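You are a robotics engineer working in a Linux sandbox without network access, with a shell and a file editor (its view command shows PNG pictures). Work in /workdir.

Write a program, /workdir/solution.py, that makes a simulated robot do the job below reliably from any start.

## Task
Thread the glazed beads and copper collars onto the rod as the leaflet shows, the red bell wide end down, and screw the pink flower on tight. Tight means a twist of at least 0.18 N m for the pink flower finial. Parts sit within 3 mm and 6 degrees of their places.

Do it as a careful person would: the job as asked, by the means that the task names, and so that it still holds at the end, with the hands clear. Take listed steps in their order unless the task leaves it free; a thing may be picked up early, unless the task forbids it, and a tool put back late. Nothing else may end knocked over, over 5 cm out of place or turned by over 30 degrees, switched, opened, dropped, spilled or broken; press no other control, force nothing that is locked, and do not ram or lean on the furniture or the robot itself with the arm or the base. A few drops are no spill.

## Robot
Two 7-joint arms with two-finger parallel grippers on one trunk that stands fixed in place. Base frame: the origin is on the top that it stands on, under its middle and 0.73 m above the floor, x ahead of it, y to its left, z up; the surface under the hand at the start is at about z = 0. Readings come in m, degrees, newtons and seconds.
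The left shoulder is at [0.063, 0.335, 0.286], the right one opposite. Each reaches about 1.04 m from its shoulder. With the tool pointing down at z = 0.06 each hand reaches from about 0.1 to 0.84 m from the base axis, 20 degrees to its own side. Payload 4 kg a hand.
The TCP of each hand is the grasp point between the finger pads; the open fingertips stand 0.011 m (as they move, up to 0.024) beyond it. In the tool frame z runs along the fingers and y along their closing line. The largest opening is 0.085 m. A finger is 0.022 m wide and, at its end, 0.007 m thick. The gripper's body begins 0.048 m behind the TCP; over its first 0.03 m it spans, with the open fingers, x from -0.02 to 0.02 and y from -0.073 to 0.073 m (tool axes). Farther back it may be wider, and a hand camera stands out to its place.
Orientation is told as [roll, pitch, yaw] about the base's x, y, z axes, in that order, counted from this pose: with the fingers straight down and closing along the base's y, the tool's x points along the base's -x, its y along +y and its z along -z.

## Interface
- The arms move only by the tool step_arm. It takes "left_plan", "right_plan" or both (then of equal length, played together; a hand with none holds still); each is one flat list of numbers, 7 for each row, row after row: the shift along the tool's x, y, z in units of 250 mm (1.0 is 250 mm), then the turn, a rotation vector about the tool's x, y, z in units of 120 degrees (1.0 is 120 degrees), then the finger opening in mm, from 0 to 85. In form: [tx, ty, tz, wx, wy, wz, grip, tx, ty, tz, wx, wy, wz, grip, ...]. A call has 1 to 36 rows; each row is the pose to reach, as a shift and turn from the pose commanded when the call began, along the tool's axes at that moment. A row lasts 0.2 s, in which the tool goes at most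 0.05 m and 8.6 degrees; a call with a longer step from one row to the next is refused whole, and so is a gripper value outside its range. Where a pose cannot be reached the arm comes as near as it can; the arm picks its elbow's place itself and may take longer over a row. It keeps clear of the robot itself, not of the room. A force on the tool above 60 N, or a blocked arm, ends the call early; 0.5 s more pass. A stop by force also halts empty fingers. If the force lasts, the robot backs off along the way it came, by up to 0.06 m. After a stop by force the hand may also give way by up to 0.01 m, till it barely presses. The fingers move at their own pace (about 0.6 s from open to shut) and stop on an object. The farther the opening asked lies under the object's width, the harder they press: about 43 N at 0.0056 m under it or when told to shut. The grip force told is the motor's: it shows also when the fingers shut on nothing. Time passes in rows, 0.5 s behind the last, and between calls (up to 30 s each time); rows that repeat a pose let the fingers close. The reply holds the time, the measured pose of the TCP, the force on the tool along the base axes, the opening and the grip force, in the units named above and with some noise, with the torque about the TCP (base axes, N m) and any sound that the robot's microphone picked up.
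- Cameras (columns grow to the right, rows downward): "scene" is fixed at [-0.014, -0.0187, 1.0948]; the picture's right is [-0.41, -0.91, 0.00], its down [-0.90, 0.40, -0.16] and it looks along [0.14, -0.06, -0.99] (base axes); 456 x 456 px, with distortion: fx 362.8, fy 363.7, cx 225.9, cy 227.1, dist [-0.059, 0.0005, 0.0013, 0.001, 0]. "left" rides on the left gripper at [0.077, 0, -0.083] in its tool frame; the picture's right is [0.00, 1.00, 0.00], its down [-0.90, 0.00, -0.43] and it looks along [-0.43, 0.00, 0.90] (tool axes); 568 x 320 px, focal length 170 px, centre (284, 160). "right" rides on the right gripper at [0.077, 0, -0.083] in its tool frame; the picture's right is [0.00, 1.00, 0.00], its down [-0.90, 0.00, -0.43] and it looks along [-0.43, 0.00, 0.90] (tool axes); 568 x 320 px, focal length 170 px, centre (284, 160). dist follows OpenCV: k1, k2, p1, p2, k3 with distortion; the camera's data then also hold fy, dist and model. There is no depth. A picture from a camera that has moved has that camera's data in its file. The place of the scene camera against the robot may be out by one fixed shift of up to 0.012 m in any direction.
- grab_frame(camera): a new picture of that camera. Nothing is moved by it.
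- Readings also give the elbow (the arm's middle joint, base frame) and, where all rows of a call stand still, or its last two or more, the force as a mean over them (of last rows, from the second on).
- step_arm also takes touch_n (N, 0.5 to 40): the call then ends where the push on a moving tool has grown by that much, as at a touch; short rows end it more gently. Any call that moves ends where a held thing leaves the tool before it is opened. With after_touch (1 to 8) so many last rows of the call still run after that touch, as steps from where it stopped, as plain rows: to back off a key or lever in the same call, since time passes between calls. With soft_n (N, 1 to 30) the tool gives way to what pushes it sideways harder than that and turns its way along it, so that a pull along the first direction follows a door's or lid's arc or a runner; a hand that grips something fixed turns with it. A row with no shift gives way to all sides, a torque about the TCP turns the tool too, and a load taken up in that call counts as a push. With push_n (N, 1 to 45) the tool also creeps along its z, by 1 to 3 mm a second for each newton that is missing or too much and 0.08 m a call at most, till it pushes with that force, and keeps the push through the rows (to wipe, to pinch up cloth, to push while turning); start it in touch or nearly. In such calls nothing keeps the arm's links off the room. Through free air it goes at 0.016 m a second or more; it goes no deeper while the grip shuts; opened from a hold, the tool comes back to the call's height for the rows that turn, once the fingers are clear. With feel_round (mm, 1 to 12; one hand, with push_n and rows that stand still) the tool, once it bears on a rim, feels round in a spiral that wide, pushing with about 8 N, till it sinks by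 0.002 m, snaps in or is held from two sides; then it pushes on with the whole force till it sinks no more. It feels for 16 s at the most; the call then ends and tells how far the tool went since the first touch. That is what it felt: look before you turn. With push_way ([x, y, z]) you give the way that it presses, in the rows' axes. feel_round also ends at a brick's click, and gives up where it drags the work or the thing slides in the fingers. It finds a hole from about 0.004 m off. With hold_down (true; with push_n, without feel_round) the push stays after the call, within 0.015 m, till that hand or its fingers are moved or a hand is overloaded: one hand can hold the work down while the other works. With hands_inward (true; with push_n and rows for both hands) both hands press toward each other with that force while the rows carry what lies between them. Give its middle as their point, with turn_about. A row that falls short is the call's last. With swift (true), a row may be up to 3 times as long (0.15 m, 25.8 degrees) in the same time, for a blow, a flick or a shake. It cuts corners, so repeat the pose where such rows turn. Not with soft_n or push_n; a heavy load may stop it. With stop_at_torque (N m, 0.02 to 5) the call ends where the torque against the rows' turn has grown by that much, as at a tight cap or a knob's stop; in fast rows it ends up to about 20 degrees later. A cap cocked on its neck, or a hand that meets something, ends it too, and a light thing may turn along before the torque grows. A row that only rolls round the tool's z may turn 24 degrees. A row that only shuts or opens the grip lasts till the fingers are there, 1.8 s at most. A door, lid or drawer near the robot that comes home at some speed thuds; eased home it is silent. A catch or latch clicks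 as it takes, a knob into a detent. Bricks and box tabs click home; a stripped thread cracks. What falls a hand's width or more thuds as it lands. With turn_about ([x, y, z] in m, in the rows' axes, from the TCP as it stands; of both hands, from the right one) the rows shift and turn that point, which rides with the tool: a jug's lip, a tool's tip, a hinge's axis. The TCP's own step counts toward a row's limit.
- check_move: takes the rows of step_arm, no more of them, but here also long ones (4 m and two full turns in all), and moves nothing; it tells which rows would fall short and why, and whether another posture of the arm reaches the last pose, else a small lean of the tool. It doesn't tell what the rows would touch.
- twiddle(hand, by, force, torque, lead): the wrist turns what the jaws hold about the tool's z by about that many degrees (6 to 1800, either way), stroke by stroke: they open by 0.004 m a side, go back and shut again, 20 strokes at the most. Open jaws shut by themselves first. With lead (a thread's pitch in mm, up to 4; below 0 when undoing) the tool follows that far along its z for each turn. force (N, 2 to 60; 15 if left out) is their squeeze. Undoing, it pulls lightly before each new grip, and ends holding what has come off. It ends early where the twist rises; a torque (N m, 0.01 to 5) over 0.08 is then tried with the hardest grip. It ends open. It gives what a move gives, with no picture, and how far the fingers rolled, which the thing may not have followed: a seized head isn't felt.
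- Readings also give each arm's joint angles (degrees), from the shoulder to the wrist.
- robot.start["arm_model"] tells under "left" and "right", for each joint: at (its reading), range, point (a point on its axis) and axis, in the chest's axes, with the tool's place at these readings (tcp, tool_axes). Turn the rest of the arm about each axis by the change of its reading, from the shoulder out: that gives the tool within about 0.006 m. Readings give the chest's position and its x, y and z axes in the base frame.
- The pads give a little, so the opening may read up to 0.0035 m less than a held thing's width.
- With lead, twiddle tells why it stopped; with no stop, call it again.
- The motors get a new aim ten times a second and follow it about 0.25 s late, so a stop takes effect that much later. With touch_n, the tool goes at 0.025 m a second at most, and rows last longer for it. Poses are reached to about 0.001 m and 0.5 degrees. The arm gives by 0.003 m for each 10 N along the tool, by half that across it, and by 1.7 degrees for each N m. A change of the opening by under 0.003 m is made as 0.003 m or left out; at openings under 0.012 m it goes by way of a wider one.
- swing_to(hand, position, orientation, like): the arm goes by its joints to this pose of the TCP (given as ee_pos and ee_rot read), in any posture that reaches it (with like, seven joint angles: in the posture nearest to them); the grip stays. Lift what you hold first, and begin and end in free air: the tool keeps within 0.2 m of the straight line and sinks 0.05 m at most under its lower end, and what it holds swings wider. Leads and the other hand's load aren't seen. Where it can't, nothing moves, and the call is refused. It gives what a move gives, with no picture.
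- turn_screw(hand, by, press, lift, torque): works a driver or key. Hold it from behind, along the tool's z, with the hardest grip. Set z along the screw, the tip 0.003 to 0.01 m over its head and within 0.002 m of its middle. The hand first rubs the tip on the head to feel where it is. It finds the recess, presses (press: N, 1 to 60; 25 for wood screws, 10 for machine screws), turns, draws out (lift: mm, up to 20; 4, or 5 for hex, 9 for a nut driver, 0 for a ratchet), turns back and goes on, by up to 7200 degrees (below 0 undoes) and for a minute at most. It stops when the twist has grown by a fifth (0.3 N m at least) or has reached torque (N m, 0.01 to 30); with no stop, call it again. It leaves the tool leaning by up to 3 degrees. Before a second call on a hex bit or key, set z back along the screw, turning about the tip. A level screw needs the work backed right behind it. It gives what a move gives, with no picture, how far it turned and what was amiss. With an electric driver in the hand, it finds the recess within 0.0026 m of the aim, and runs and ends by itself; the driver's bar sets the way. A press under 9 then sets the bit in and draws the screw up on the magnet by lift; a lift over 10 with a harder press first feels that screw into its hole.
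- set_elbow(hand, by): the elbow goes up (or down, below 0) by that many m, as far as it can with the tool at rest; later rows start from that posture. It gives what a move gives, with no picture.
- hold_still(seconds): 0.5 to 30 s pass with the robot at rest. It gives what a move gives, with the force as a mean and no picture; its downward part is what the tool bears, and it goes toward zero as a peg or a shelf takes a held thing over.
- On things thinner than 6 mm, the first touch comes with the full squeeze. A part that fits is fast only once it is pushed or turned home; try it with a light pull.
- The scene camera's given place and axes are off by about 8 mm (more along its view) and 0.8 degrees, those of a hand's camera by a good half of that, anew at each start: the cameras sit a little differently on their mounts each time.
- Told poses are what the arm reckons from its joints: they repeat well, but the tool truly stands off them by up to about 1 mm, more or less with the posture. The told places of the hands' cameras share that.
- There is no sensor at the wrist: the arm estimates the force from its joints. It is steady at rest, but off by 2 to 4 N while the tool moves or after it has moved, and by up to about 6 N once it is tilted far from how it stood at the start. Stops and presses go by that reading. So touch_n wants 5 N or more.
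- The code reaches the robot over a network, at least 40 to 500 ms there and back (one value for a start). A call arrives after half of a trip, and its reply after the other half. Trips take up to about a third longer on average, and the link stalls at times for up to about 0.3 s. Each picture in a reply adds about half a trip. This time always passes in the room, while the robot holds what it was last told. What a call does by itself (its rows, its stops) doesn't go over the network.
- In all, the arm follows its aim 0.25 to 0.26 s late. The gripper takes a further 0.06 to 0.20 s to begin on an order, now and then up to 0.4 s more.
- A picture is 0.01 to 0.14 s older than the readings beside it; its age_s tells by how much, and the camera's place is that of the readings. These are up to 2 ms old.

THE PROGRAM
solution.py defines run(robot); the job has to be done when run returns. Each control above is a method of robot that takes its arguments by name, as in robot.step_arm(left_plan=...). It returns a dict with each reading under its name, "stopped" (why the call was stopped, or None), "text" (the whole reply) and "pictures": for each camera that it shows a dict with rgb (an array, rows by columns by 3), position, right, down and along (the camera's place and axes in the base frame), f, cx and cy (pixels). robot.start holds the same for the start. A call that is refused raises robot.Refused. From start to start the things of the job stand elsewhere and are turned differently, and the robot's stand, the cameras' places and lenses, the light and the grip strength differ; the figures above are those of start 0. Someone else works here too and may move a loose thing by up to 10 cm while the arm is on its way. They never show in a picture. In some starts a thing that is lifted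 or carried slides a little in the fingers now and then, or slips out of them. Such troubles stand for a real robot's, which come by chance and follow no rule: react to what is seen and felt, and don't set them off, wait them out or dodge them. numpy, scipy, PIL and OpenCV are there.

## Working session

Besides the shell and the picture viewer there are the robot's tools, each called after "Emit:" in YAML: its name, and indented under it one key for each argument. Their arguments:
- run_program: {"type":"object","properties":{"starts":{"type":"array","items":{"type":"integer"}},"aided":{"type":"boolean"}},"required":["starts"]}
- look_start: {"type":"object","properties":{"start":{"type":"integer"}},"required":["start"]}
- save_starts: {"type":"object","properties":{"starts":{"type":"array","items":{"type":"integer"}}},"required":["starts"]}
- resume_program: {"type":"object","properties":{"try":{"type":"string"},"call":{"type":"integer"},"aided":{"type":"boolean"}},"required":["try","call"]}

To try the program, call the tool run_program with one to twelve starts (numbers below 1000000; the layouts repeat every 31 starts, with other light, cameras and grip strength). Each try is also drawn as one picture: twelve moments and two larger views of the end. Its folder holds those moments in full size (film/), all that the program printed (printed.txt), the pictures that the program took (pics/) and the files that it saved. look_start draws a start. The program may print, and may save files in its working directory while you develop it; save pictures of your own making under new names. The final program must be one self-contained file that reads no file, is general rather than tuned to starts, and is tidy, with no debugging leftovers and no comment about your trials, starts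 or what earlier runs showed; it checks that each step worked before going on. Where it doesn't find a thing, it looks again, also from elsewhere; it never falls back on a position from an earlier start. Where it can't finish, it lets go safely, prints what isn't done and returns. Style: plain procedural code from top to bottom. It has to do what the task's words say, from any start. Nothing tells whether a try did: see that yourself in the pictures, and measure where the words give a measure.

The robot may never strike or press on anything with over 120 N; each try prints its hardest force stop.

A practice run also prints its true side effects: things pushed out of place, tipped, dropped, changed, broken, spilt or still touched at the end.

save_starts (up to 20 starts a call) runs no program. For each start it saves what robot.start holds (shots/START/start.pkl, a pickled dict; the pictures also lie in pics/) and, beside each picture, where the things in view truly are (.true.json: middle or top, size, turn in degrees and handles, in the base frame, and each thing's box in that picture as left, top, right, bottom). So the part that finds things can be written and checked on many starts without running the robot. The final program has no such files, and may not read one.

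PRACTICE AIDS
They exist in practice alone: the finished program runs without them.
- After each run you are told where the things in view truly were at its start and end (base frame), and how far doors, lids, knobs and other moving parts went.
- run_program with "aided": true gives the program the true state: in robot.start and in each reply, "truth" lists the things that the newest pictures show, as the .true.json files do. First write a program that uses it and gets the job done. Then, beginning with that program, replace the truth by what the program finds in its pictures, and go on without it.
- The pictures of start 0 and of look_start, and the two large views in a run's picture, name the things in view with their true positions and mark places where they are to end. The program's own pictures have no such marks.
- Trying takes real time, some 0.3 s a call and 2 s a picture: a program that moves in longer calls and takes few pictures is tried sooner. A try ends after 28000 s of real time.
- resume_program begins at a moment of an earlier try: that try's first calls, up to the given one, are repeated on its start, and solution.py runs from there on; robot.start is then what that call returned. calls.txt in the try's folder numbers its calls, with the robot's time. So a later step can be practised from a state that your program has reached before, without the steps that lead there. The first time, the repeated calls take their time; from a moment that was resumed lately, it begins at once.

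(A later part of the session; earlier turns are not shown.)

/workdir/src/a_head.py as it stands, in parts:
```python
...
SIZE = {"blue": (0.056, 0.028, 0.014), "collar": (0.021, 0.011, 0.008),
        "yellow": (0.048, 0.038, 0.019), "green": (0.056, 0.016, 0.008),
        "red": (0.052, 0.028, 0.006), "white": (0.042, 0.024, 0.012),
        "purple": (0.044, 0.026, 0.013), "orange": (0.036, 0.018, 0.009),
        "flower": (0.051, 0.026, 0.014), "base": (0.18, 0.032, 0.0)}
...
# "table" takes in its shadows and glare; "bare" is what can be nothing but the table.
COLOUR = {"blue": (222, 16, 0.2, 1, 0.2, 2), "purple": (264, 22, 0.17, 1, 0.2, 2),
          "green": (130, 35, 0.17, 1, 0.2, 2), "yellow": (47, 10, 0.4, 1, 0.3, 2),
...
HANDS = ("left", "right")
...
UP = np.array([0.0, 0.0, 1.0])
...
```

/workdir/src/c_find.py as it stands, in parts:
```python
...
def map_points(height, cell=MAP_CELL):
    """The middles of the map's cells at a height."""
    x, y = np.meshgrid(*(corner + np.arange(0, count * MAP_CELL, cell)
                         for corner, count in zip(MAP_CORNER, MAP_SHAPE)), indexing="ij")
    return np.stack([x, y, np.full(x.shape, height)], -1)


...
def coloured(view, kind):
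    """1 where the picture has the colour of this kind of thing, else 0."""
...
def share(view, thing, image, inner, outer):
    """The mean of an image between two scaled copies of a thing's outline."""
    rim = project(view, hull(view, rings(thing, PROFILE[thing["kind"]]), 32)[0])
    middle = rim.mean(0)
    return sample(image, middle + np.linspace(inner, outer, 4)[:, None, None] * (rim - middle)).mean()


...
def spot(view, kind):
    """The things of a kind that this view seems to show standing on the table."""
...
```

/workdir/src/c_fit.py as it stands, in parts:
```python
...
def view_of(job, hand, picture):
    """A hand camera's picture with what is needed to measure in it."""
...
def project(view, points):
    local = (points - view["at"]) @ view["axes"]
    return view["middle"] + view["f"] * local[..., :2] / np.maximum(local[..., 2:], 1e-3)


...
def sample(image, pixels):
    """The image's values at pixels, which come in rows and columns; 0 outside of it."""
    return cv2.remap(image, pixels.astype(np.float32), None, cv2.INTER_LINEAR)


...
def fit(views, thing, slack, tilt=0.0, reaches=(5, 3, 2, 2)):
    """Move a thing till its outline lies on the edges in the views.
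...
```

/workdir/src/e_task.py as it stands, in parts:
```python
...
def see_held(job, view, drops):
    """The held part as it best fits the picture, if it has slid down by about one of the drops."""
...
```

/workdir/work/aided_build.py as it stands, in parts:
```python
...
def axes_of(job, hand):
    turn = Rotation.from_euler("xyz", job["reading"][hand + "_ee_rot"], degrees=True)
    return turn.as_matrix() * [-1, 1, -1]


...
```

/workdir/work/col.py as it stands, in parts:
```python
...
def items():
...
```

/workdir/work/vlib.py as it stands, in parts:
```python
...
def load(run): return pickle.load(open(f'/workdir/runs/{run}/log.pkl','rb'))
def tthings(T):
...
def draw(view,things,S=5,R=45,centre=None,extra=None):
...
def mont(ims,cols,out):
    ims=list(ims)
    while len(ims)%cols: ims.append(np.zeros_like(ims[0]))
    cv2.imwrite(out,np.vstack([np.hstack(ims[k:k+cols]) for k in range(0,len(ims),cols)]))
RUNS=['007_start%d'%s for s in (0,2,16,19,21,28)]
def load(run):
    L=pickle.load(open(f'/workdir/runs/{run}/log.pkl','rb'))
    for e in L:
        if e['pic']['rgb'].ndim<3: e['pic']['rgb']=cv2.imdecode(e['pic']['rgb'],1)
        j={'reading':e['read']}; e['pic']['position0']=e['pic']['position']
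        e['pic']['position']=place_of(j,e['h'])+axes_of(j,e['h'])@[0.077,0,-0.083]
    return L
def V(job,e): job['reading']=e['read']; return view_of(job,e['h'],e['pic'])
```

View /workdir/work/a.png

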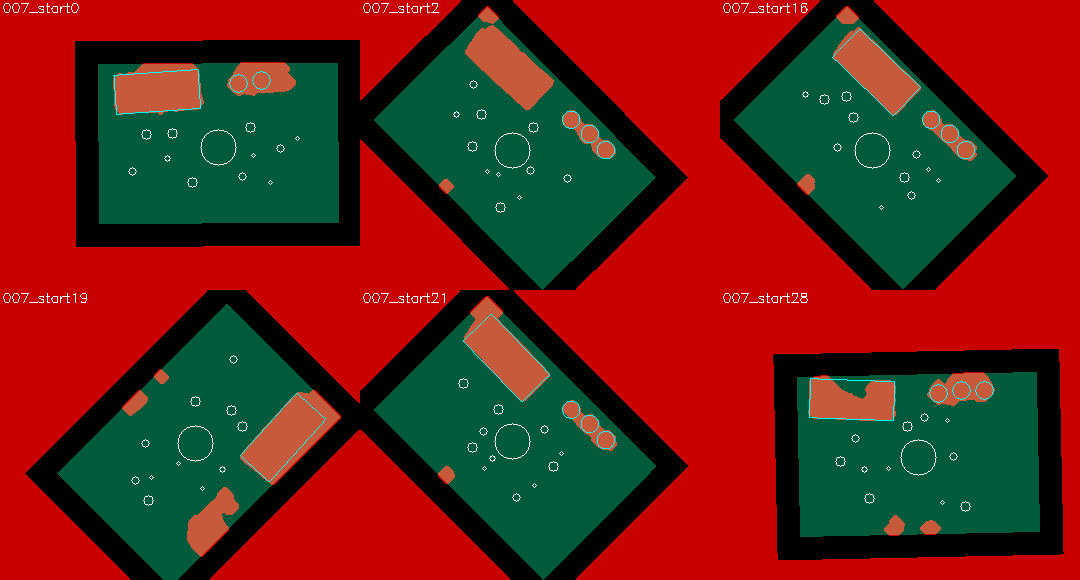

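Emit:
run_program:
  starts: [1,3,11,25]
  aided: true

```text
start 1: the program ran to its end; ended at 815 s after 374 calls; force stops 0; side effects: none; picture: runs/014_start1/film.png
truly, at the start (base frame, m): blue fluted bead middle [0.137, 0.111, 0.014], turned 89.0 degrees; copper collar middle [0.377, 0.04, 0.006], turned 105.0 degrees; yellow round bead middle [0.31, -0.287, 0.019], turned 5.0 degrees; green flat bead middle [0.287, 0.266, 0.008], turned 45.0 degrees; copper collar middle [0.31, -0.458, 0.006], turned 102.0 degrees; red bell bead middle [0.412, -0.341, 0.014], turned -102.0 degrees; white grooved bead middle [0.244, 0.117, 0.012], turned -96.0 degrees; copper collar middle [0.374, -0.278, 0.006], turned -65.0 degrees; purple barrel bead middle [0.529, -0.448, 0.013], turned -99.0 degrees; orange small bead middle [0.149, -0.263, 0.009], turned -114.0 degrees; pink flower finial middle [0.426, 0.117, 0.013], turned -31.0 degrees; glaze jar middle [0.645, -0.475, 0.053], turned -104.0 degrees; totem leaflet middle [0.587, 0.174, 0.133], turned -92.0 degrees; glaze jar middle [0.645, -0.36, 0.053], turned -90.0 degrees; totem base middle [0.31, -0.145, 0.128], turned -90.0 degrees; glaze jar middle [0.63, -0.245, 0.053], turned -76.0 degrees
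truly, at the end (base frame, m): blue fluted bead middle [0.311, -0.147, 0.046], turned -102.0 degrees; yellow round bead middle [0.31, -0.147, 0.09], turned -176.0 degrees; green flat bead middle [0.311, -0.146, 0.117], turned -127.0 degrees; red bell bead middle [0.31, -0.147, 0.15], turned -54.0 degrees; white grooved bead middle [0.311, -0.146, 0.176], turned -137.0 degrees; purple barrel bead middle [0.311, -0.147, 0.212], turned 178.0 degrees; orange small bead middle [0.311, -0.146, 0.233], turned -146.0 degrees; pink flower finial middle [0.31, -0.146, 0.255], turned 116.0 degrees
orce on the tool changed by as muc 
   held slid 0.1 match 0.60
653 twiddle 840.0 [-0.31, -0.22, 0.13] | r [0.3103, -0.1447, 0.2697] [-0.9, 1.9, 0.9] 0.0743 [  30    3   -5  110    0   66 -155]  
714 twiddle 720.0 [-0.14, -0.11, -0.08] | r [0.3099, -0.1448, 0.2681] [0.0, 1.1, 1.3] 0.0741 [  27    3   -9  110    0   65 -157]  
784 twiddle 641.0 [-0.1, -0.17, 0.15] | r [0.3103, -0.1459, 0.2662] [-0.2, 1.6, 0.7] 0.0748 [ 22   4 -13 110   0  65 -86] the twist at the wrist rose to the torque asked for 
796 twiddle 1.0 [-0.02, 0.06, 0.12] | r [0.3104, -0.146, 0.2661] [0.3, 1.3, -0.8] 0.0743 [ 23   4 -13 110   0  66 -94] the twist at the wrist rose to the torque asked for 
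808 over az 40 lean 35 gap 0.053 cost 0.5 | l [0.3534, -0.107, 0.3606] [-2.6, 0.5, 2.4] 0.0524 [ 36  32  -1  62 -33  92 -76]  
809 pic 80 view_stack | l [0.3547, -0.107, 0.3429] [-2.0, -1.5, 1.6] 0.0853 [ 35  32  -1  65 -33  90 -75]  
STACK flower True ([0.31, -0.146, 0.255], 0)
The totem is built and the flower is tight.
............................................................................................................................................................................................................................................................................................................................................................................................................................................................................................................................................................................................................................................................................................................................................................................................................................................................................................................................................................................................................................................................................................................................................................................................................................................................................................................................................................................................................................................................................................................................................................

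start 3: the program ran to its end; ended at 851 s after 364 calls; force stops 0; side effects: none; picture: runs/014_start3/film.png
truly, at the start (base frame, m): blue fluted bead middle [0.247, 0.327, 0.014], turned 31.0 degrees; copper collar middle [0.249, -0.323, 0.006], turned -109.0 degrees; yellow round bead middle [0.359, -0.262, 0.019], turned -58.0 degrees; green flat bead middle [0.289, 0.195, 0.008], turned -56.0 degrees; copper collar middle [0.449, -0.17, 0.006], turned -105.0 degrees; red bell bead middle [0.446, -0.257, 0.014], turned 141.0 degrees; white grooved bead middle [0.145, -0.159, 0.012], turned 28.0 degrees; copper collar middle [0.116, -0.091, 0.006], turned -44.0 degrees; purple barrel bead middle [0.157, -0.396, 0.013], turned 170.0 degrees; orange small bead middle [0.452, 0.218, 0.009], turned 138.0 degrees; pink flower finial middle [0.409, 0.324, 0.013], turned 136.0 degrees; totem leaflet middle [0.607, 0.174, 0.133], turned -89.0 degrees; totem base middle [0.31, -0.095, 0.128], turned -90.0 degrees; glaze jar middle [0.63, -0.195, 0.053], turned -76.0 degrees; glaze jar middle [0.645, -0.31, 0.053], turned -90.0 degrees; glaze jar middle [0.645, -0.425, 0.053], turned -104.0 degrees
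truly, at the end (base frame, m): blue fluted bead middle [0.311, -0.094, 0.046], turned -142.0 degrees; yellow round bead middle [0.311, -0.094, 0.09], turned -172.0 degrees; green flat bead middle [0.311, -0.094, 0.117], turned -121.0 degrees; red bell bead middle [0.311, -0.094, 0.15], turned -3.0 degrees; white grooved bead middle [0.311, -0.093, 0.176], turned -17.0 degrees; purple barrel bead middle [0.311, -0.094, 0.211], turned -35.0 degrees; orange small bead middle [0.31, -0.093, 0.233], turned 85.0 degrees; pink flower finial middle [0.311, -0.093, 0.255], turned -79.0 degrees
t hand): the force on the tool changed by as much 
   held slid 0.3 match 0.63
691 twiddle 980.0 [0.23, 0.04, 0.25] | l [0.3098, -0.0955, 0.2692] [-0.1, -0.7, -0.5] 0.07 [ 26  40 -63  77  35  83 172]  
752 twiddle 720.0 [0.15, 0.0, 0.03] | l [0.3104, -0.0952, 0.2688] [-0.5, -1.5, -0.6] 0.07 [ 26  40 -63  77  35  83 172]  
810 twiddle 524.0 [0.3, -0.02, -0.02] | l [0.3103, -0.0944, 0.2668] [-0.6, -1.7, -0.8] 0.07 [ 27  39 -59  76  32  82 157] the twist at the wrist rose to the torque asked for 
830 twiddle 37.0 [0.32, 0.1, 0.07] | l [0.312, -0.0942, 0.2671] [-0.2, -2.2, -1.5] 0.0704 [ 29  37 -53  76  28  81 138] the twist at the wrist rose to the torque asked for 
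843 over az 40 lean 35 gap 0.062 cost 0.5 | l [0.354, -0.0592, 0.3606] [0.4, -0.2, -1.1] 0.0671 [ 31  28  -1  69 -32  93 -71]  
845 pic 79 view_stack | l [0.3531, -0.0588, 0.3429] [0.0, -0.9, -0.6] 0.0851 [ 31  28  -1  72 -32  90 -70]  
STACK flower True ([0.311, -0.093, 0.255], 0)
The totem is built and the flower is tight.
............................................................................................................................................................................................................................................................................................................................................................................................................................................................................................................................................................................................................................................................................................................................................................................................................................................................................................................................................................................................................................................................................................................................................................................................................................................................................................................................................................................................................................................................................................................................................................

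start 11: the program ran to its end; ended at 1547 s after 681 calls; force stops 0; side effects: none; picture: runs/014_start11/film.png
truly, at the start (base frame, m): blue fluted bead middle [0.528, 0.037, 0.014], turned 106.0 degrees; copper collar middle [0.131, -0.116, 0.006], turned -116.0 degrees; yellow round bead middle [0.042, 0.102, 0.019], turned -41.0 degrees; green flat bead middle [0.355, -0.348, 0.008], turned -151.0 degrees; copper collar middle [0.13, -0.017, 0.006], turned -69.0 degrees; red bell bead middle [0.17, 0.247, 0.014], turned -83.0 degrees; white grooved bead middle [0.534, -0.214, 0.012], turned -145.0 degrees; copper collar middle [0.125, -0.2, 0.006], turned 131.0 degrees; purple barrel bead middle [0.218, 0.093, 0.013], turned 161.0 degrees; orange small bead middle [0.194, -0.191, 0.009], turned 134.0 degrees; pink flower finial middle [0.426, -0.239, 0.013], turned 168.0 degrees; totem leaflet middle [0.298, -0.514, 0.133], turned 135.0 degrees; totem base middle [0.279, -0.081, 0.128], turned 135.0 degrees
truly, at the end (base frame, m): blue fluted bead middle [0.279, -0.082, 0.046], turned -24.0 degrees; yellow round bead middle [0.28, -0.083, 0.09], turned 78.0 degrees; green flat bead middle [0.28, -0.083, 0.117], turned -92.0 degrees; red bell bead middle [0.28, -0.082, 0.15], turned 101.0 degrees; white grooved bead middle [0.279, -0.082, 0.176], turned 163.0 degrees; purple barrel bead middle [0.279, -0.082, 0.211], turned 140.0 degrees; orange small bead middle [0.279, -0.083, 0.233], turned 4.0 degrees; pink flower finial middle [0.279, -0.082, 0.255], turned 46.0 degrees; totem leaflet middle [0.298, -0.514, 0.133], turned 135.0 degrees
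d by as muc 
   held slid -0.4 match 0.57
1383 twiddle 820.0 [-0.24, 0.04, 0.01] | r [0.2797, -0.0804, 0.2696] [0.3, 1.7, 1.2] 0.0724 [  39    6   -8  107    0   66 -149]  
1443 twiddle 720.0 [-0.05, 0.09, -0.2] | r [0.2795, -0.0805, 0.2677] [0.0, 0.3, 2.2] 0.0712 [  38    6  -10  107    0   66 -149]  
1516 twiddle 681.0 [-0.48, -0.1, -0.01] | r [0.279, -0.0816, 0.2661] [-1.1, 2.2, 1.4] 0.07 [  34    6  -14  107    1   65 -111] the twist at the wrist rose to the torque asked for 
1528 twiddle 1.0 [-0.28, -0.12, -0.13] | r [0.2791, -0.0818, 0.2664] [-0.6, 1.9, 0.9] 0.0712 [  35    6  -14  107    1   65 -115] the twist at the wrist rose to the torque asked for 
1540 over az 40 lean 35 gap 0.127 cost 0.5 | l [0.3236, -0.0474, 0.3603] [-0.6, -2.2, 1.0] 0.0848 [ 32  23  -1  76 -32  90 -70]  
1541 pic 169 view_stack | l [0.3238, -0.0467, 0.3435] [-1.4, -0.7, 1.5] 0.0848 [ 32  24  -1  79 -32  88 -69]  
STACK flower True ([0.279, -0.082, 0.255], 0)
The totem is built and the flower is tight.
.........................................................................................................................................................................................................................................................................................................................................................................................................................................................................................................................................................................................................................................................................................................................................................................................................................................................................................................................................................................................................................................................................................................................................................................................................................................................................................................................................................................................................................................................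...................................................................................................

start 25: the program ran to its end; ended at 940 s after 381 calls; force stops 0; side effects: none; picture: runs/014_start25/film.png
truly, at the start (base frame, m): blue fluted bead middle [0.339, 0.29, 0.014], turned -42.0 degrees; copper collar middle [0.135, -0.017, 0.006], turned 34.0 degrees; yellow round bead middle [-0.003, 0.117, 0.019], turned 75.0 degrees; green flat bead middle [0.459, 0.505, 0.008], turned -167.0 degrees; copper collar middle [0.167, 0.27, 0.006], turned 155.0 degrees; red bell bead middle [0.207, 0.021, 0.014], turned -124.0 degrees; white grooved bead middle [0.435, 0.081, 0.012], turned 64.0 degrees; copper collar middle [0.418, -0.067, 0.006], turned 17.0 degrees; purple barrel bead middle [0.17, -0.187, 0.013], turned 45.0 degrees; orange small bead middle [0.661, 0.399, 0.009], turned 113.0 degrees; pink flower finial middle [0.493, 0.324, 0.013], turned -114.0 degrees; totem base middle [0.293, 0.138, 0.128], turned -135.0 degrees; glaze jar middle [0.449, -0.159, 0.053], turned -121.0 degrees; totem leaflet middle [0.679, 0.109, 0.133], turned -136.0 degrees; glaze jar middle [0.378, -0.251, 0.053], turned -135.0 degrees
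truly, at the end (base frame, m): blue fluted bead middle [0.293, 0.138, 0.046], turned -60.0 degrees; yellow round bead middle [0.293, 0.137, 0.09], turned -147.0 degrees; green flat bead middle [0.292, 0.137, 0.117], turned 130.0 degrees; red bell bead middle [0.292, 0.137, 0.15], turned 59.0 degrees; white grooved bead middle [0.292, 0.137, 0.176], turned -88.0 degrees; purple barrel bead middle [0.292, 0.137, 0.211], turned 62.0 degrees; orange small bead middle [0.293, 0.138, 0.233], turned -70.0 degrees; pink flower finial middle [0.293, 0.138, 0.255], turned 120.0 degrees
t hand): the force on the tool changed by as much 
   held slid -0.1 match 0.64
780 twiddle 910.0 [0.11, 0.02, -0.08] | l [0.2935, 0.1379, 0.2707] [-1.6, 1.1, 0.7] 0.0701 [ 17   3 -22 110   0  66 150]  
840 twiddle 720.0 [0.13, -0.39, -0.15] | l [0.2938, 0.1377, 0.2682] [-3.2, 0.5, 1.2] 0.0701 [ 14   3 -25 111   0  66 150]  
912 twiddle 600.0 [0.2, -0.12, -0.17] | l [0.2929, 0.1373, 0.2663] [-0.2, -0.5, 0.9] 0.0704 [ 18   3 -21 111   0  65  38] the twist at the wrist rose to the torque asked for 
924 twiddle 1.0 [-0.09, -0.09, -0.15] | l [0.2927, 0.1372, 0.2665] [-0.7, 1.4, 1.3] 0.071 [ 18   3 -21 111   0  66  41] the twist at the wrist rose to the torque asked for 
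932 over az 50 lean 35 gap 0.123 cost 0.5 | l [0.3303, 0.1827, 0.3604] [-2.1, 0.4, -0.4] 0.0672 [  2  11   0  94 -26  97 -49]  
934 pic 83 view_stack | l [0.3293, 0.1824, 0.3428] [-0.9, 0.5, 1.8] 0.0851 [  2  11   0  97 -26  94 -47]  
STACK flower True ([0.293, 0.138, 0.255], 0)
The totem is built and the flower is tight.
............................................................................................................................................................................................................................................................................................................................................................................................................................................................................................................................................................................................................................................................................................................................................................................................................................................................................................................................................................................................................................................................................................................................................................................................................................................................................................................................................................................................................................................................................................................................................................
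```

```bash
cd /workdir; cat > work/rep.sh <<'E'
cd /workdir
for d in runs/$1_*; do echo "== $d"; grep -h "^step\|Traceback\|Error\|Not done\|clearing\|totem is\|swing failed\|STACK.*False" $d/printed.txt | cut -c1-150; done
grep -h "ERR" runs/$1_*/printed.txt | python -c "
import sys,re,numpy as np
np.set_printoptions(precision=1,suppress=True)
R=[(l.split()[1],[float(x) for x in re.findall(r'-?\d+\.?\d*',l)],l) for l in sys.stdin]
for f in (0,1):
  A=np.array([r[1] for r in R if (r[0]=='flower')==f]); print('flower' if f else 'beads',len(A),'rod2 held3 net2 tilt',A.mean(0),A.std(0)) if len(A) else 0
for r in R:
  if max(map(abs,r[1][4:7]))>2.2 or r[1][7]>3: print(r[2].rstrip())
"
E
sh work/rep.sh 014; grep -v "^\.\.\." runs/014_start11/printed.txt | cut -c1-170 | sed -n 1,45p
```

```text
== runs/014_start1
240   swing failed [ 0.2751 -0.1021  0.36  ] | r [0.2875, 0.2629, 0.3601] [-2.0, 0.7, -1.5] 0.054 [  53   32    0   61  -32   72 -107]  
The totem is built and the flower is tight.
== runs/014_start11
step 1, blue: it is not in the fingers
STACK blue False ([0.514, 0.123, 0.014], 0)
203   swing failed [ 0.2366 -0.0446  0.36  ] | r [0.5155, 0.1163, 0.3603] [0.2, -1.1, -1.5] 0.0544 [  30   31    0   64  -32   68 -112]  
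442   swing failed [ 0.2385 -0.0462  0.36  ] | r [0.1742, 0.2435, 0.3602] [-0.3, -0.4, -2.2] 0.0516 [  61   26   -1   73  -33   69 -104]  
step 9, purple: the grip on it does not look right
STACK purple False ([0.219, 0.094, 0.013], 0)
step 9, purple: the grip on it does not look right
STACK purple False ([0.219, 0.094, 0.013], 0)
step 9, purple: the grip on it does not look right
STACK purple False ([0.219, 0.095, 0.013], 0)
step 9, purple: the grip on it does not look right
STACK purple False ([0.219, 0.095, 0.013], 0)
1054   swing failed [ 0.3231 -0.0451  0.36  ] | l [0.1891, -0.1877, 0.3598] [-3.2, 1.0, -2.4] 0.0348 [ 87  17  -7  86  37  64 102]  
step 11, flower: its hole does not find the rod
step 11, flower: the base with the rod is not to be seen
STACK flower False ([0.439, -0.221, 0.013], 0)
The totem is built and the flower is tight.
== runs/014_start25
219   swing failed [0.2389 0.148  0.36  ] | r [-0.0002, 0.1195, 0.3604] [1.9, 0.8, -1.5] 0.0461 [ 79  33  -2  60 -26 107 -54]  
534   swing failed [0.2367 0.1484 0.36  ] | r [0.1662, 0.2629, 0.3597] [1.8, -1.4, -1.6] 0.0208 [ 111   21   52   87  -39   50 -138]  
648   swing failed [0.3293 0.182  0.36  ] | l [0.6568, 0.3947, 0.3597] [-1.4, -0.4, -0.1] 0.0355 [  6  25  -2  74  34  64 110]  
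The totem is built and the flower is tight.
== runs/014_start3
115   swing failed [ 0.2662 -0.0592  0.36  ] | r [0.2505, 0.3204, 0.3602] [-0.1, 0.1, 2.9] 0.0561 [  60   37   -1   53  -30   71 -115]  
236   swing failed [ 0.337  -0.0483  0.36  ] | l [0.3545, -0.2601, 0.3596] [-0.2, -1.0, -3.7] 0.0473 [ 75  33  -1  61  31  67 116]  
395   swing failed [ 0.3512 -0.0608  0.36  ] | l [0.441, -0.2559, 0.3598] [-1.0, -0.1, -3.1] 0.0519 [ 68  41  -1  46  32  75 116]  
The totem is built and the flower is tight.
beads 40 rod2 held3 net2 tilt [-0.6  0.3  0.2  0.2 -0.3 -0.9  0.1  0.2] [0.6 0.4 0.8 0.3 1.3 1.  0.4 0.7]
flower 5 rod2 held3 net2 tilt [ 0.3 -0.2  0.2 -0.1  0.5  0.1 -0.   1. ] [0.6 0.3 0.4 0.5 0.2 0.9 0.5 0. ]
   ERR collar left rod [-0.6  0.6] held [-0.9  0.2 -0.7] net [0.4 0.5] tilt 4
   ERR yellow right rod [-0.9  0.5] held [ 1.8  0.2 -0.6] net [-2.7  0.3] tilt 0
   ERR collar right rod [-1.3  0.1] held [1.8 0.2 0. ] net [-3.1 -0.1] tilt 0
   ERR red left rod [-0.3  0.9] held [ 2.6  0.1 -0.1] net [-2.9  0.7] tilt 0
   ERR blue right rod [-0.3 -0.1] held [ 0.8  0.4 -8. ] net [-1.1 -0.5] tilt 0
SURVEY 82 cpu 8 pic 10 base [ 0.28   -0.0812] [('blue', 0.529, 0.037, 0.014), ('collar', 0.126, -0.2, 0.006), ('collar', 0.132, -0.116, 0.006), ('collar', 0.131, -0.017, 
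95 over az 80 lean 35 gap 0.028 cost 0.0 | l [0.5296, 0.0439, 0.3596] [-1.2, -0.7, -0.7] 0.0852 [ 11  28  -1  69 -34  81 -88]  
97 pic 10 take | l [0.5301, 0.0443, 0.0996] [-0.1, -0.1, -0.5] 0.0724 [  9  45  -5  91 -42  50 -62]  
step 1, blue: it is not in the fingers
SURVEY 169 cpu 3 pic 21 base [ 0.2801 -0.0811] [('blue', 0.515, 0.124, 0.014), ('collar', 0.126, -0.2, 0.005), ('collar', 0.132, -0.116, 0.006), ('collar', 0.131, -0.017,
177 over az 40 lean 35 gap 0.065 cost 0.5 | l [0.3232, -0.045, 0.3595] [-0.4, -0.8, 0.0] 0.0848 [ 32  23  -1  76 -32  90 -70]  
179 pic 21 view_stack | l [0.3238, -0.0437, 0.132] [0.6, -2.2, 0.7] 0.0848 [ 31  38  -2  98 -37  60 -49]  
STACK blue False ([0.514, 0.123, 0.014], 0)
193 over az 270 lean 35 gap 0.031 cost 0.0 | r [0.5156, 0.1175, 0.3597] [1.0, -2.3, 0.7] 0.0852 [  29   31    0   64  -31   67 -112]  
195 pic 22 take | r [0.5155, 0.1166, 0.1002] [1.0, -0.2, 0.1] 0.072 [ 24  47  -9  87 -43  34 -85]  
200 pic 23 take | r [0.5146, 0.1185, 0.0242] [1.1, 0.4, 0.5] 0.0544 [ 22  55 -14  88 -46  26 -78]  
   held slid 1.0 match 0.64
203   swing failed [ 0.2366 -0.0446  0.36  ] | r [0.5155, 0.1163, 0.3603] [0.2, -1.1, -1.5] 0.0544 [  30   31    0   64  -32   68 -112]  
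214 over az 140 lean 35 gap 0.063 cost 0.5 | r [0.2362, -0.0444, 0.3602] [1.5, -0.6, 1.6] 0.0544 [82 13 -2 91 28 95 52]  
215 pic 24 find_tip | r [0.3049, -0.043, 0.3151] [-1.8, 0.2, 1.4] 0.0544 [74 17  0 95 31 84 57]  
217 pic 25 find_tip | r [0.2461, -0.1116, 0.3151] [1.1, 1.1, 1.1] 0.0544 [ 78   7  -3 108  29  85  50]  
218 pic 26 find_tip | r [0.2756, -0.0767, 0.3156] [-0.1, 0.4, 0.7] 0.0544 [ 75  12  -2 101  31  85  54]  
   held slid 0.1 match 0.60
   ERR blue right rod [-0.3  0.3] held [-0.2  0.4 -0.6] net [-0.1 -0.1] tilt 0
232   short of [ 0.275  -0.0765  0.0522] {'touch_n': 7} foot 0.0317 top 0.0320 | r [0.2748, -0.077, 0.0559] [-0.4, 0.3, 3.8] 0.0544 [ 80  40   3 120  42  45  25] stopped 
234 pic 27 put_on | r [0.2355, -0.0442, 0.1311] [0.0, 0.9, 1.9] 0.072 [ 83  32  -1 113  33  61  31]  
STACK blue True ([0.279, -0.081, 0.046], 0)
249 over az 30 lean 35 gap 0.015 cost 0.3 | l [0.136, -0.0134, 0.3598] [-0.5, -1.8, 0.6] 0.0848 [ 41   6  -6 101 -34  82 -71]  
251 pic 28 take | l [0.1374, -0.0127, 0.1032] [0.1, 0.6, 0.5] 0.0372 [ 42  31  -6 125 -48  42 -36]  
257 pic 29 take | l [0.1363, -0.0146, 0.028] [0.0, -1.1, 1.2] 0.0208 [ 40  44 -10 126 -59  31 -21]  
   held slid 0.1 match 0.81
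262 over az 40 lean 35 gap 0.075 cost 0.5 | l [0.3244, -0.0442, 0.3598] [0.0, -1.1, -0.8] 0.0208 [ 32  23   0  76 -33  91 -69]  
263 pic 30 find_tip | l [0.3131, -0.1121, 0.3191] [-1.1, -2.0, 2.0] 0.0208 [ 39  29  -1  75 -33  83 -73]  
265 pic 31 find_tip | l [0.2571, -0.0413, 0.3192] [-0.8, 1.2, 0.1] 0.0208 [ 36  17  -1  93 -34  79 -68]  
266 pic 32 find_tip | l [0.2849, -0.0774, 0.3187] [-1.6, 0.4, -0.6] 0.0204 [ 37  23  -1  85 -33  80 -71]  
   held slid 0.3 match 0.78
   ERR collar left rod [-0.4  0.8] held [-0.7  0.3  0.2] net [0.3 0.4] tilt 0
278   short of [ 0.2843 -0.0781  0.084 ] {'touch_n': 7} foot 0.0599 top 0.0600 | l [0.2847, -0.078, 0.0879] [-0.8, -0.6, -1.0] 0.0204 [ 35  42  -5 102 -41  50 -48] stoppe
281 pic 33 put_on | l [0.323, -0.0456, 0.1628] [0.3, 0.5, -1.4] 0.0364 [ 31  35  -2  96 -35  63 -52]  
STACK collar True ([0.28, -0.082, 0.066], 0)
294 over az 20 lean 35 gap 0.016 cost 0.4 | r [0.047, 0.1035, 0.3604] [0.2, 0.4, 0.8] 0.072 [ 71  29  -1  67 -27 103 -55]  
297 pic 34 take | r [0.0472, 0.1033, 0.1004] [-0.7, 1.1, 0.8] 0.064 [ 71  45  -1  90 -27  69 -36]  
302 pic 35 take | r [0.046, 0.1043, 0.0255] [-1.9, 1.0, 1.9] 0.0476 [ 70  53  -2  91 -29  60 -32]  
   held slid -0.3 match 0.72
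312 over az 140 lean 35 gap 0.086 cost 0.5 | r [0.2382, -0.046, 0.3599] [-0.8, 1.0, -1.1] 0.0476 [82 13 -2 91 29 95 53]  
313 pic 36 find_tip | r [0.3052, -0.0436, 0.3163] [-0.3, 0.4, 0.3] 0.0476 [74 17  0 95 31 85 57]  
314 pic 37 find_tip | r [0.2471, -0.1125, 0.3165] [0.4, 2.1, 0.8] 0.0476 [ 78   7  -3 108  29  85  50]  
315 pic 38 find_tip | r [0.2778, -0.0775, 0.3169] [-1.8, 0.2, 1.4] 0.0476 [ 75  12  -1 101  31  85  54]  
   held slid 0.0 match 0.74
   ERR yellow right rod [-0.8  0.5] held [ 0.7 -0.1  0.4] net [-1.5  0.6] tilt 0
```

```bash
cd /workdir; grep -v "^\.\.\." runs/014_start11/printed.txt | cut -c1-190 | grep -A7 -B4 "step 9" | head -24;  grep -v "^\.\.\." runs/014_start11/printed.txt | cut -c1-170 | grep -B32 -A8 "its hole does not"; grep -B8 -A8 "0.4 -8. " runs/014_*/printed.txt | cut -c1-200 | cut -d/ -f2- | sed 's/printed.txt//'
```

```text
564 over az 160 lean 35 gap 0.046 cost 0.0 | r [0.2114, 0.0961, 0.3597] [2.1, -1.1, 2.2] 0.0684 [89 25 -2 74 33 94 65]  
566 pic 70 take | r [0.2131, 0.0952, 0.1008] [0.8, -1.4, 2.3] 0.0604 [91 42  0 97 37 60 43]  
571 pic 71 take | r [0.2106, 0.097, 0.0265] [2.1, 0.8, 4.1] 0.0432 [92 51  1 98 40 53 36]  
   held slid -0.4 match 0.45
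step 9, purple: the grip on it does not look right
SURVEY 651 cpu 1 pic 82 base [ 0.28   -0.0815] [('flower', 0.427, -0.239, 0.013), ('orange', 0.195, -0.191, 0.009), ('purple', 0.219, 0.094, 0.013)]
657 over az 40 lean 35 gap 0.189 cost 0.5 | l [0.324, -0.045, 0.3601] [0.0, -2.1, 0.5] 0.0852 [ 32  23   0  76 -32  90 -70]  
658 pic 82 view_stack | l [0.3245, -0.044, 0.3002] [0.1, -1.4, 1.6] 0.0852 [ 32  25   0  84 -33  82 -64]  
STACK purple False ([0.219, 0.094, 0.013], 0)
672 over az 160 lean 35 gap 0.045 cost 0.0 | r [0.2119, 0.0969, 0.3597] [1.3, -0.5, 2.8] 0.0852 [90 25 -2 74 33 94 65]  
674 pic 83 take | r [0.2123, 0.0967, 0.1014] [0.7, 0.4, 2.6] 0.0604 [91 42  0 97 38 60 43]  
679 pic 84 take | r [0.2107, 0.0974, 0.0263] [0.7, 0.4, 2.6] 0.0436 [92 51  0 98 40 53 36]  
   held slid -0.2 match 0.53
step 9, purple: the grip on it does not look right
SURVEY 758 cpu 1 pic 95 base [ 0.2802 -0.0812] [('flower', 0.427, -0.239, 0.013), ('orange', 0.195, -0.191, 0.009), ('purple', 0.22, 0.095, 0.013)]
765 over az 40 lean 35 gap 0.189 cost 0.5 | l [0.3247, -0.0449, 0.3598] [-0.2, -1.6, -1.5] 0.0852 [ 31  23  -1  77 -33  90 -70]  
766 pic 95 view_stack | l [0.3241, -0.0438, 0.3004] [0.1, -0.3, -0.9] 0.0852 [ 31  25  -1  85 -33  82 -64]  
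STACK purple False ([0.219, 0.094, 0.013], 0)
779 over az 160 lean 35 gap 0.044 cost 0.0 | r [0.2118, 0.0967, 0.3599] [1.1, -0.5, 1.7] 0.0852 [89 25 -3 74 33 94 65]  
781 pic 96 take | r [0.2131, 0.0974, 0.1013] [0.1, 0.6, 3.0] 0.0604 [91 42  0 97 37 60 43]  
786 pic 97 take | r [0.2111, 0.0981, 0.0265] [1.8, 0.9, 4.0] 0.0432 [92 51  0 98 40 53 36]  
   held slid -0.4 match 0.50
step 9, purple: the grip on it does not look right
SURVEY 866 cpu 1 pic 108 base [ 0.2799 -0.0815] [('flower', 0.427, -0.239, 0.013), ('orange', 0.195, -0.191, 0.009), ('purple', 0.22, 0.095, 0.013)]
STACK orange True ([0.28, -0.081, 0.234], 0)
1088 over az 0 lean 0 gap 0.072 cost 0.2 | r [0.427, -0.2382, 0.3603] [-0.3, -0.8, 0.6] 0.06 [ 12   8  -1  86   0  84 -14]  
1090 pic 135 take | r [0.4265, -0.2394, 0.0969] [-0.6, 1.1, 2.9] 0.0672 [ 12  27  -1 116   0  36 -14]  
1097 pic 136 take | r [0.4258, -0.2389, 0.0232] [0.2, 0.2, 1.8] 0.0496 [ 13  37   0 119   1  23 -14]  
   held slid 0.3 match 0.57
1103 over az 0 lean 0 gap 0.148 cost 0.0 | r [0.2792, -0.0815, 0.3599] [1.3, 1.0, 0.3] 0.0496 [ 39   2  -9  93   0  83 -48]  
1104 pic 137 find_tip | r [0.2796, -0.127, 0.3142] [-0.1, 1.8, 0.1] 0.0496 [ 36   0  -6 105   0  74 -42]  
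1106 pic 138 find_tip | r [0.28, -0.0357, 0.3139] [-0.6, -0.9, 0.5] 0.0496 [ 43   9 -11  95   1  75 -54]  
1107 pic 139 find_tip | r [0.2804, -0.0823, 0.3148] [-0.4, 0.8, 0.8] 0.0496 [ 38   4  -9 101   0  74 -48]  
   held slid -0.1 match 0.59
   ERR flower right rod [1. 0.] held [-0.6 -0.8  0.6] net [1.6 0.8] tilt 1
1113   short of [ 0.28   -0.081   0.2702] {'touch_n': 7} foot 0.2553 top 0.2430 | r [0.2802, -0.0802, 0.2785] [-1.6, -0.8, 1.9] 0.0496 [ 39   5 -10 106   1  68 -49] stopp
1113 pic 140 enter | r [0.2802, -0.0802, 0.2785] [-1.6, -0.8, 1.9] 0.0496 [ 39   5 -10 106   1  68 -49] stopped in row 1 (right hand): the force on the tool changed by as
   held slid 0.1 match 0.57
1118   short of [ 0.2775 -0.081   0.2702] {'touch_n': 7} foot 0.2559 top 0.2430 | r [0.2772, -0.0801, 0.2791] [-0.1, 1.5, 2.1] 0.0496 [ 39   5 -10 106   1  68 -50] stoppe
1118 pic 141 enter | r [0.2772, -0.0801, 0.2791] [-0.1, 1.5, 2.1] 0.0496 [ 39   5 -10 106   1  68 -50] stopped in row 1 (right hand): the force on the tool changed by as 
   held slid 0.2 match 0.58
1124   short of [ 0.2825 -0.081   0.2702] {'touch_n': 7} foot 0.2557 top 0.2430 | r [0.2822, -0.0806, 0.2789] [-0.5, -0.7, 2.2] 0.0492 [ 38   6 -10 105   1  68 -49] stopp
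1124 pic 142 enter | r [0.2822, -0.0806, 0.2789] [-0.5, -0.7, 2.2] 0.0492 [ 38   6 -10 105   1  68 -49] stopped in row 1 (right hand): the force on the tool changed by as
   held slid 0.1 match 0.56
1130   short of [ 0.28   -0.0785  0.2702] {'touch_n': 7} foot 0.2557 top 0.2430 | r [0.28, -0.0784, 0.2789] [-0.6, 0.2, 3.2] 0.0492 [ 38   6 -10 105   1  68 -49] stopped 
1130 pic 143 enter | r [0.28, -0.0784, 0.2789] [-0.6, 0.2, 3.2] 0.0492 [ 38   6 -10 105   1  68 -49] stopped in row 1 (right hand): the force on the tool changed by as mu
   held slid 0.2 match 0.53
1134   short of [ 0.28   -0.0835  0.2702] {'touch_n': 7} foot 0.2556 top 0.2430 | r [0.2807, -0.0832, 0.2788] [0.0, 0.5, 2.8] 0.0492 [ 38   5 -10 106   1  68 -49] stopped
1134 pic 144 enter | r [0.2807, -0.0832, 0.2788] [0.0, 0.5, 2.8] 0.0492 [ 38   5 -10 106   1  68 -49] stopped in row 1 (right hand): the force on the tool changed by as m
   held slid 0.3 match 0.48
1140   short of [ 0.275  -0.081   0.2702] {'touch_n': 7} foot 0.2558 top 0.2430 | r [0.2748, -0.0805, 0.279] [1.9, 0.3, 4.1] 0.0492 [ 38   5 -11 106   1  68 -50] stopped 
1140 pic 145 enter | r [0.2748, -0.0805, 0.279] [1.9, 0.3, 4.1] 0.0492 [ 38   5 -11 106   1  68 -50] stopped in row 1 (right hand): the force on the tool changed by as mu
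   held slid 0.3 match 0.53
1146   short of [ 0.285  -0.081   0.2702] {'touch_n': 7} foot 0.2556 top 0.2430 | r [0.2849, -0.0808, 0.2788] [0.4, -0.3, 2.7] 0.0492 [ 38   6 -10 105   1  68 -49] stoppe
1146 pic 146 enter | r [0.2849, -0.0808, 0.2788] [0.4, -0.3, 2.7] 0.0492 [ 38   6 -10 105   1  68 -49] stopped in row 1 (right hand): the force on the tool changed by as 
   held slid 0.1 match 0.49
step 11, flower: its hole does not find the rod
step 11, flower: the base with the rod is not to be seen
SURVEY 1264 cpu 1 pic 162 base [ 0.2799 -0.0838] []
1268 over az 0 lean 0 gap 0.072 cost 0.2 | r [0.44, -0.2199, 0.3599] [1.0, -0.2, -0.4] 0.0492 [ 15  11  -1  84   0  84 -16]  
1273   short of [ 0.44   -0.22    0.0192] {'touch_n': 7} foot -0.0003 top 0.2430 | r [0.4392, -0.2202, 0.0229] [-0.3, -0.1, 2.9] 0.0492 [ 15  38   0 116   1  25 -17] stop
1287 over az 40 lean 35 gap 0.127 cost 0.5 | l [0.3242, -0.0476, 0.3596] [0.5, 0.3, -1.2] 0.0848 [ 32  23  -1  76 -33  90 -70]  
1288 pic 162 view_stack | l [0.3241, -0.0462, 0.3439] [0.8, -0.9, -0.7] 0.0848 [ 32  24  -1  79 -33  88 -69]  
STACK flower False ([0.439, -0.221, 0.013], 0)
1298 over az 0 lean 0 gap 0.072 cost 0.2 | r [0.44, -0.2199, 0.3605] [0.2, -1.7, 2.1] 0.0672 [ 14  11  -1  83   0  84 -16]  
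014_start3/-111 pic 11 take | r [0.2481, 0.3205, 0.0246] [-0.9, -1.5, 2.4] 0.0561 [ 54  58 -12  79 -41  31 -85]  
014_start3/-   held slid 1.6 match 0.47
014_start3/-115   swing failed [ 0.2662 -0.0592  0.36  ] | r [0.2505, 0.3204, 0.3602] [-0.1, 0.1, 2.9] 0.0561 [  60   37   -1   53  -30   71 -115]  
014_start3/-126 over az 140 lean 35 gap 0.089 cost 0.5 | r [0.266, -0.0592, 0.3597] [0.5, 1.3, -1.6] 0.0561 [78 12  0 93 30 93 57]  
014_start3/-128 pic 12 find_tip | r [0.3338, -0.057, 0.3158] [0.1, 2.4, -1.5] 0.0561 [73 16  4 95 31 81 62]  
014_start3/-129 pic 13 find_tip | r [0.2752, -0.1254, 0.3152] [-1.9, 1.9, -0.7] 0.0561 [ 77   6   1 109  31  82  55]  
014_start3/-131 pic 14 find_tip | r [0.3055, -0.0918, 0.3159] [-0.9, 0.7, 1.1] 0.0561 [ 74  11   2 102  31  82  58]  
014_start3/-   held slid -8.3 match 0.45
014_start3/:   ERR blue right rod [-0.3 -0.1] held [ 0.8  0.4 -8. ] net [-1.1 -0.5] tilt 0
014_start3/-138   short of [ 0.3061 -0.0917  0.0609] {'touch_n': 7} foot 0.2307 top 0.0320 | r [0.3048, -0.0909, 0.2636] [-1.4, 1.9, 0.1] 0.0561 [ 74  14   2 108  33  73  53] stopped i
014_start3/-138 pic 15 slide_home | r [0.3048, -0.0909, 0.2636] [-1.4, 1.9, 0.1] 0.0561 [ 74  14   2 108  33  73  53] stopped in row 1 (right hand): the force on the tool changed by as
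014_start3/-   held slid -0.2 match 0.45
014_start3/-151 pic 16 put_on | r [0.2667, -0.0588, 0.1365] [0.7, 2.4, -1.3] 0.0719 [ 79  30   0 115  35  59  35]  
014_start3/-STACK blue True ([0.311, -0.096, 0.046], 0)
014_start3/-162 over az 260 lean 35 gap 0.026 cost 0.0 | r [0.4465, -0.1782, 0.3601] [0.0, 0.3, 1.7] 0.0719 [  0   7   4  99 -37  73 -84]  
014_start3/-164 pic 17 take | r [0.447, -0.1785, 0.103] [1.3, 0.3, 1.6] 0.0372 [ -8  32  -6 122 -60  37 -43]  
014_start3/-172 pic 18 take | r [0.4454, -0.1766, 0.0276] [0.5, 1.4, 2.3] 0.0209 [-12  45 -12 124 -75  26 -23]  
```

```bash
cd /workdir; cat >> work/vlib.py <<'E'
def J(e):
    job=pickle.loads(pickle.dumps(e['state'])); job['reading']=e['read']; job['axes']={h:axes_of(job,h) for h in HANDS}
    return job,view_of(job,e['h'],e['pic'])
E
cat > work/q.py <<'E'
exec(open('/workdir/work/vlib.py').read())
ims=[]
for run,idx in (('014_start3',(11,14,15)),('014_start11',(71,84,140))):
    L=load(run)
    for i in idx:
        job,v=J(L[i]); s,sl=see_held(job,v,np.arange(-0.005,0.021,0.005))
        ims.append(draw(v,[s],S=3,R=60,extra='%d %.1f %.2f %.2f'%(i,1000*sl,s['match'],share(v,s,coloured(v,s['kind']),0.4,0.85))))
        p=np.int32(project(v,s['at'])); h=v['hsv'][p[1]-12:p[1]+12,p[0]-20:p[0]+20].reshape(-1,3); print(i,np.percentile(h,[5,50,95],axis=0).T.ravel())
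mont(ims,3,'/workdir/work/a.png')
L=load('014_start11')
for e in L[147:162]:
    job,v=J(e); b=fit([v],job['base'],(0.01,0.01,0)); print([round(s['score'],2) for s in spot(v,'base')],'%.2f %.2f %.2f'%(b['match'],share(v,b,coloured(v,'base'),.55,.85),share(v,b,coloured(v,'table'),1.25,1.6)))
E
python work/q.py
```

```text
11 [219.56 224.73 227.55   0.11   0.35   0.43   0.31   0.36   1.01]
14 [222.5  223.76 225.11   0.55   0.6    0.64   0.42   0.45   0.5 ]
15 [222.75 224.19 225.81   0.51   0.57   0.64   0.43   0.46   0.51]
71 [267.11 288.03 307.74   0.18   0.25   0.38   0.24   0.31   0.35]
84 [265.93 285.37 298.03   0.19   0.25   0.39   0.26   0.34   0.39]
140 [ 24.35 335.2  342.6    0.29   0.41   0.82   0.54   0.74   0.9 ]
[] 0.86 0.82 0.91
[] 0.86 0.82 0.90
[] 0.83 0.81 0.91
[np.float32(0.63)] 0.84 0.80 0.93
[] 0.27 0.13 0.51
[] 0.96 0.21 0.34
[] 0.78 0.65 0.59
[] 0.86 0.82 0.92
[] 0.76 0.55 0.55
[] 0.00 0.00 0.00
[] 0.93 0.83 0.90
[] 0.89 0.80 0.90
[] 0.87 0.81 0.90
[np.float32(0.65)] 0.89 0.77 0.93
[] 0.25 0.13 0.50
```

View /workdir/work/a.png

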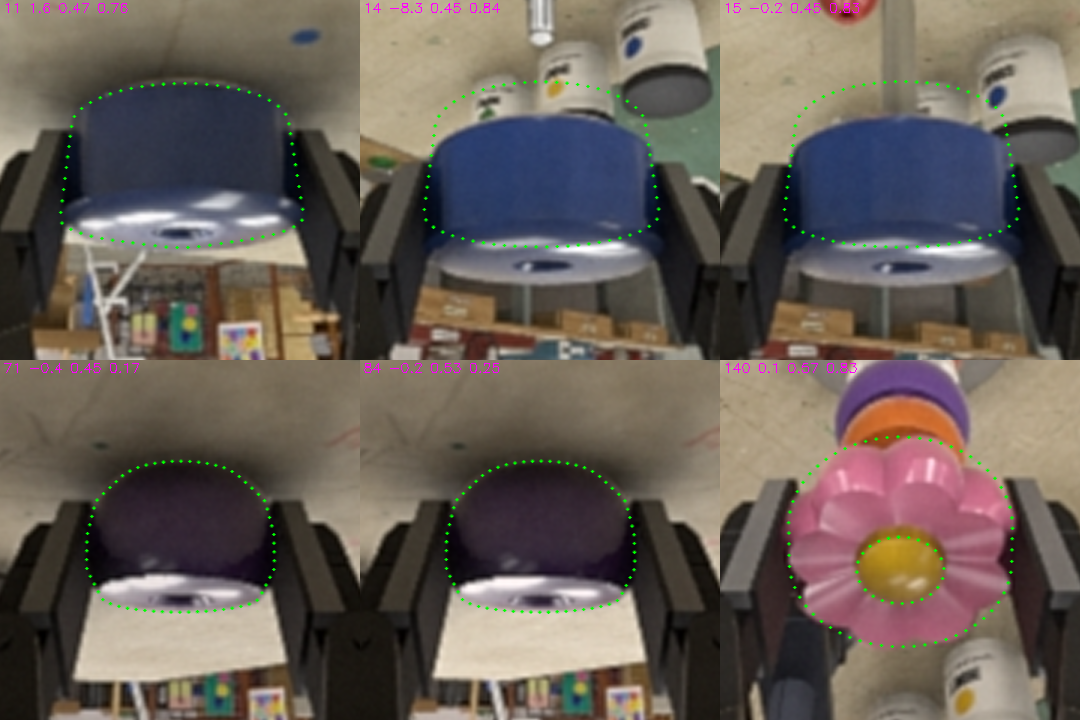

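```bash
cd /workdir; sed -i 's/"purple": (264, 22,/"purple": (272, 32,/' src/a_head.py; cat > work/sl.py <<'E'
exec(open('/workdir/work/vlib.py').read())
M=pickle.load(open('/workdir/work/mounts2.pkl','rb'))
import collections
D=[]
for run in RUNS+[os.path.basename(d) for d in sorted(glob.glob('/workdir/runs/01[4-9]_*'))]:
    for e in load(run):
        if e['tag'] not in('rod','seat','find_tip','slide_home','enter') or not e['truth']: continue
        v=J(e)[1] if 'state' in e else V({'mount':M[run]},e); k=e['kind']; c=[t for t in tthings(e['truth']) if t['kind']==k]
        if not c: continue
        t=min(c,key=lambda t:np.linalg.norm(t['at']-v['tcp']))
        if np.linalg.norm(t['at']-v['tcp'])>0.04: continue
        rows=[]
        for d in np.arange(-0.02,0.0201,0.005):
            f=fit([v],dict(t,at=t['at']+(d+0.001)*UP),(0.0003,0.0003,0.005)); c=coloured(v,k)
            rows.append((1000*(f['at']-t['at'])[2],f['match'],share(v,f,c,0.4,0.95),share(v,f,c,0.7,0.95),share(v,f,c,1.08,1.4)))
        D.append((run,k,e['tag'],np.array(rows)))
pickle.dump(D,open('/workdir/work/sl.pkl','wb'))
E
python work/sl.py; cat > work/sl2.py <<'E'
import pickle,numpy as np,collections
D=pickle.load(open('/workdir/work/sl.pkl','rb')); print(len(D))
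for name,f in dict(old=lambda m,a,b,o:m*(0.3+a),m=lambda m,a,b,o:m,s1=lambda m,a,b,o:m+a-o,s2=lambda m,a,b,o:m+a-2*o,s3=lambda m,a,b,o:m+0.5*a-2*o,s4=lambda m,a,b,o:m+b-3*o,s5=lambda m,a,b,o:m+b-o).items():
    bad=collections.Counter(); mar=collections.defaultdict(list)
    for run,k,tag,R in D:
        s=f(*R[:,1:].T); good=abs(R[:,0])<3
        if not good[np.argmax(s)]: bad[k]+=1
        if good.any(): mar[k].append(s[good].max()-s[~good].max())
    print(name,dict(bad),{k:round(float(min(v)),2) for k,v in mar.items()})
E
python work/sl2.py
cat > work/q.py <<'E'
exec(open('/workdir/work/vlib.py').read())
for run,sl in (('014_start11',slice(147,162)),('014_start11',slice(0,10)),('014_start3',slice(0,10))):
  for e in load(run)[sl]:
    job,view=J(e); kind='base'; width,height,_=SIZE[kind]; cell=0.006; grid=map_points(height/2,cell)
    b=[t for t in tthings(e['truth']) if t['kind']=='base']
    if not b: continue
    plan=sample(coloured(view,kind),project(view,grid)); blob=(cv2.GaussianBlur(plan,(0,0),0.3*width/cell)-cv2.GaussianBlur(plan,(0,0),0.6*width/cell))
    pk=blob==ndimage.maximum_filter(blob,int(width/cell)); d=np.linalg.norm(grid[pk]-b[0]['at'],axis=1); i=d.argmin()
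    print('%.2f %.3f'%(blob[pk][i],d[i]),[round(float(s['score']),2) for s in spot(view,'base')],end=' | ')
  print()
E
python work/q.py
```

```text
357
old {'collar': 5, 'white': 3, 'blue': 1} {'blue': -0.02, 'collar': -0.15, 'yellow': 0.17, 'green': 0.06, 'red': 0.17, 'white': -0.03, 'purple': 0.04, 'orange': 0.12, 'flower': 0.23}
m {'blue': 2, 'collar': 13, 'green': 1, 'white': 1} {'blue': -0.09, 'collar': -0.32, 'yellow': 0.16, 'green': -0.09, 'red': 0.09, 'white': -0.05, 'purple': 0.06, 'orange': 0.01, 'flower': 0.17}
s1 {'collar': 1, 'white': 1} {'blue': 0.04, 'collar': -0.05, 'yellow': 0.12, 'green': 0.14, 'red': 0.23, 'white': -0.04, 'purple': 0.02, 'orange': 0.08, 'flower': 0.38}
s2 {'collar': 1, 'white': 1} {'blue': 0.08, 'collar': -0.05, 'yellow': 0.1, 'green': 0.2, 'red': 0.28, 'white': -0.06, 'purple': 0.03, 'orange': 0.07, 'flower': 0.4}
s3 {'collar': 3, 'white': 1} {'blue': 0.06, 'collar': -0.17, 'yellow': 0.13, 'green': 0.19, 'red': 0.27, 'white': -0.04, 'purple': 0.06, 'orange': 0.06, 'flower': 0.39}
s4 {'collar': 1, 'white': 1} {'blue': 0.13, 'collar': -0.11, 'yellow': 0.06, 'green': 0.48, 'red': 0.41, 'white': -0.03, 'purple': 0.08, 'orange': 0.11, 'flower': 0.43}
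s5 {'collar': 1} {'blue': 0.06, 'collar': -0.11, 'yellow': 0.09, 'green': 0.36, 'red': 0.31, 'white': 0.01, 'purple': 0.05, 'orange': 0.17, 'flower': 0.45}

0.44 0.006 [0.81] | 0.44 0.006 [0.58] | 0.45 0.006 [0.81] | 
0.44 0.004 [0.89] | 0.44 0.007 [0.76] | 0.43 0.008 [0.61] | 
```

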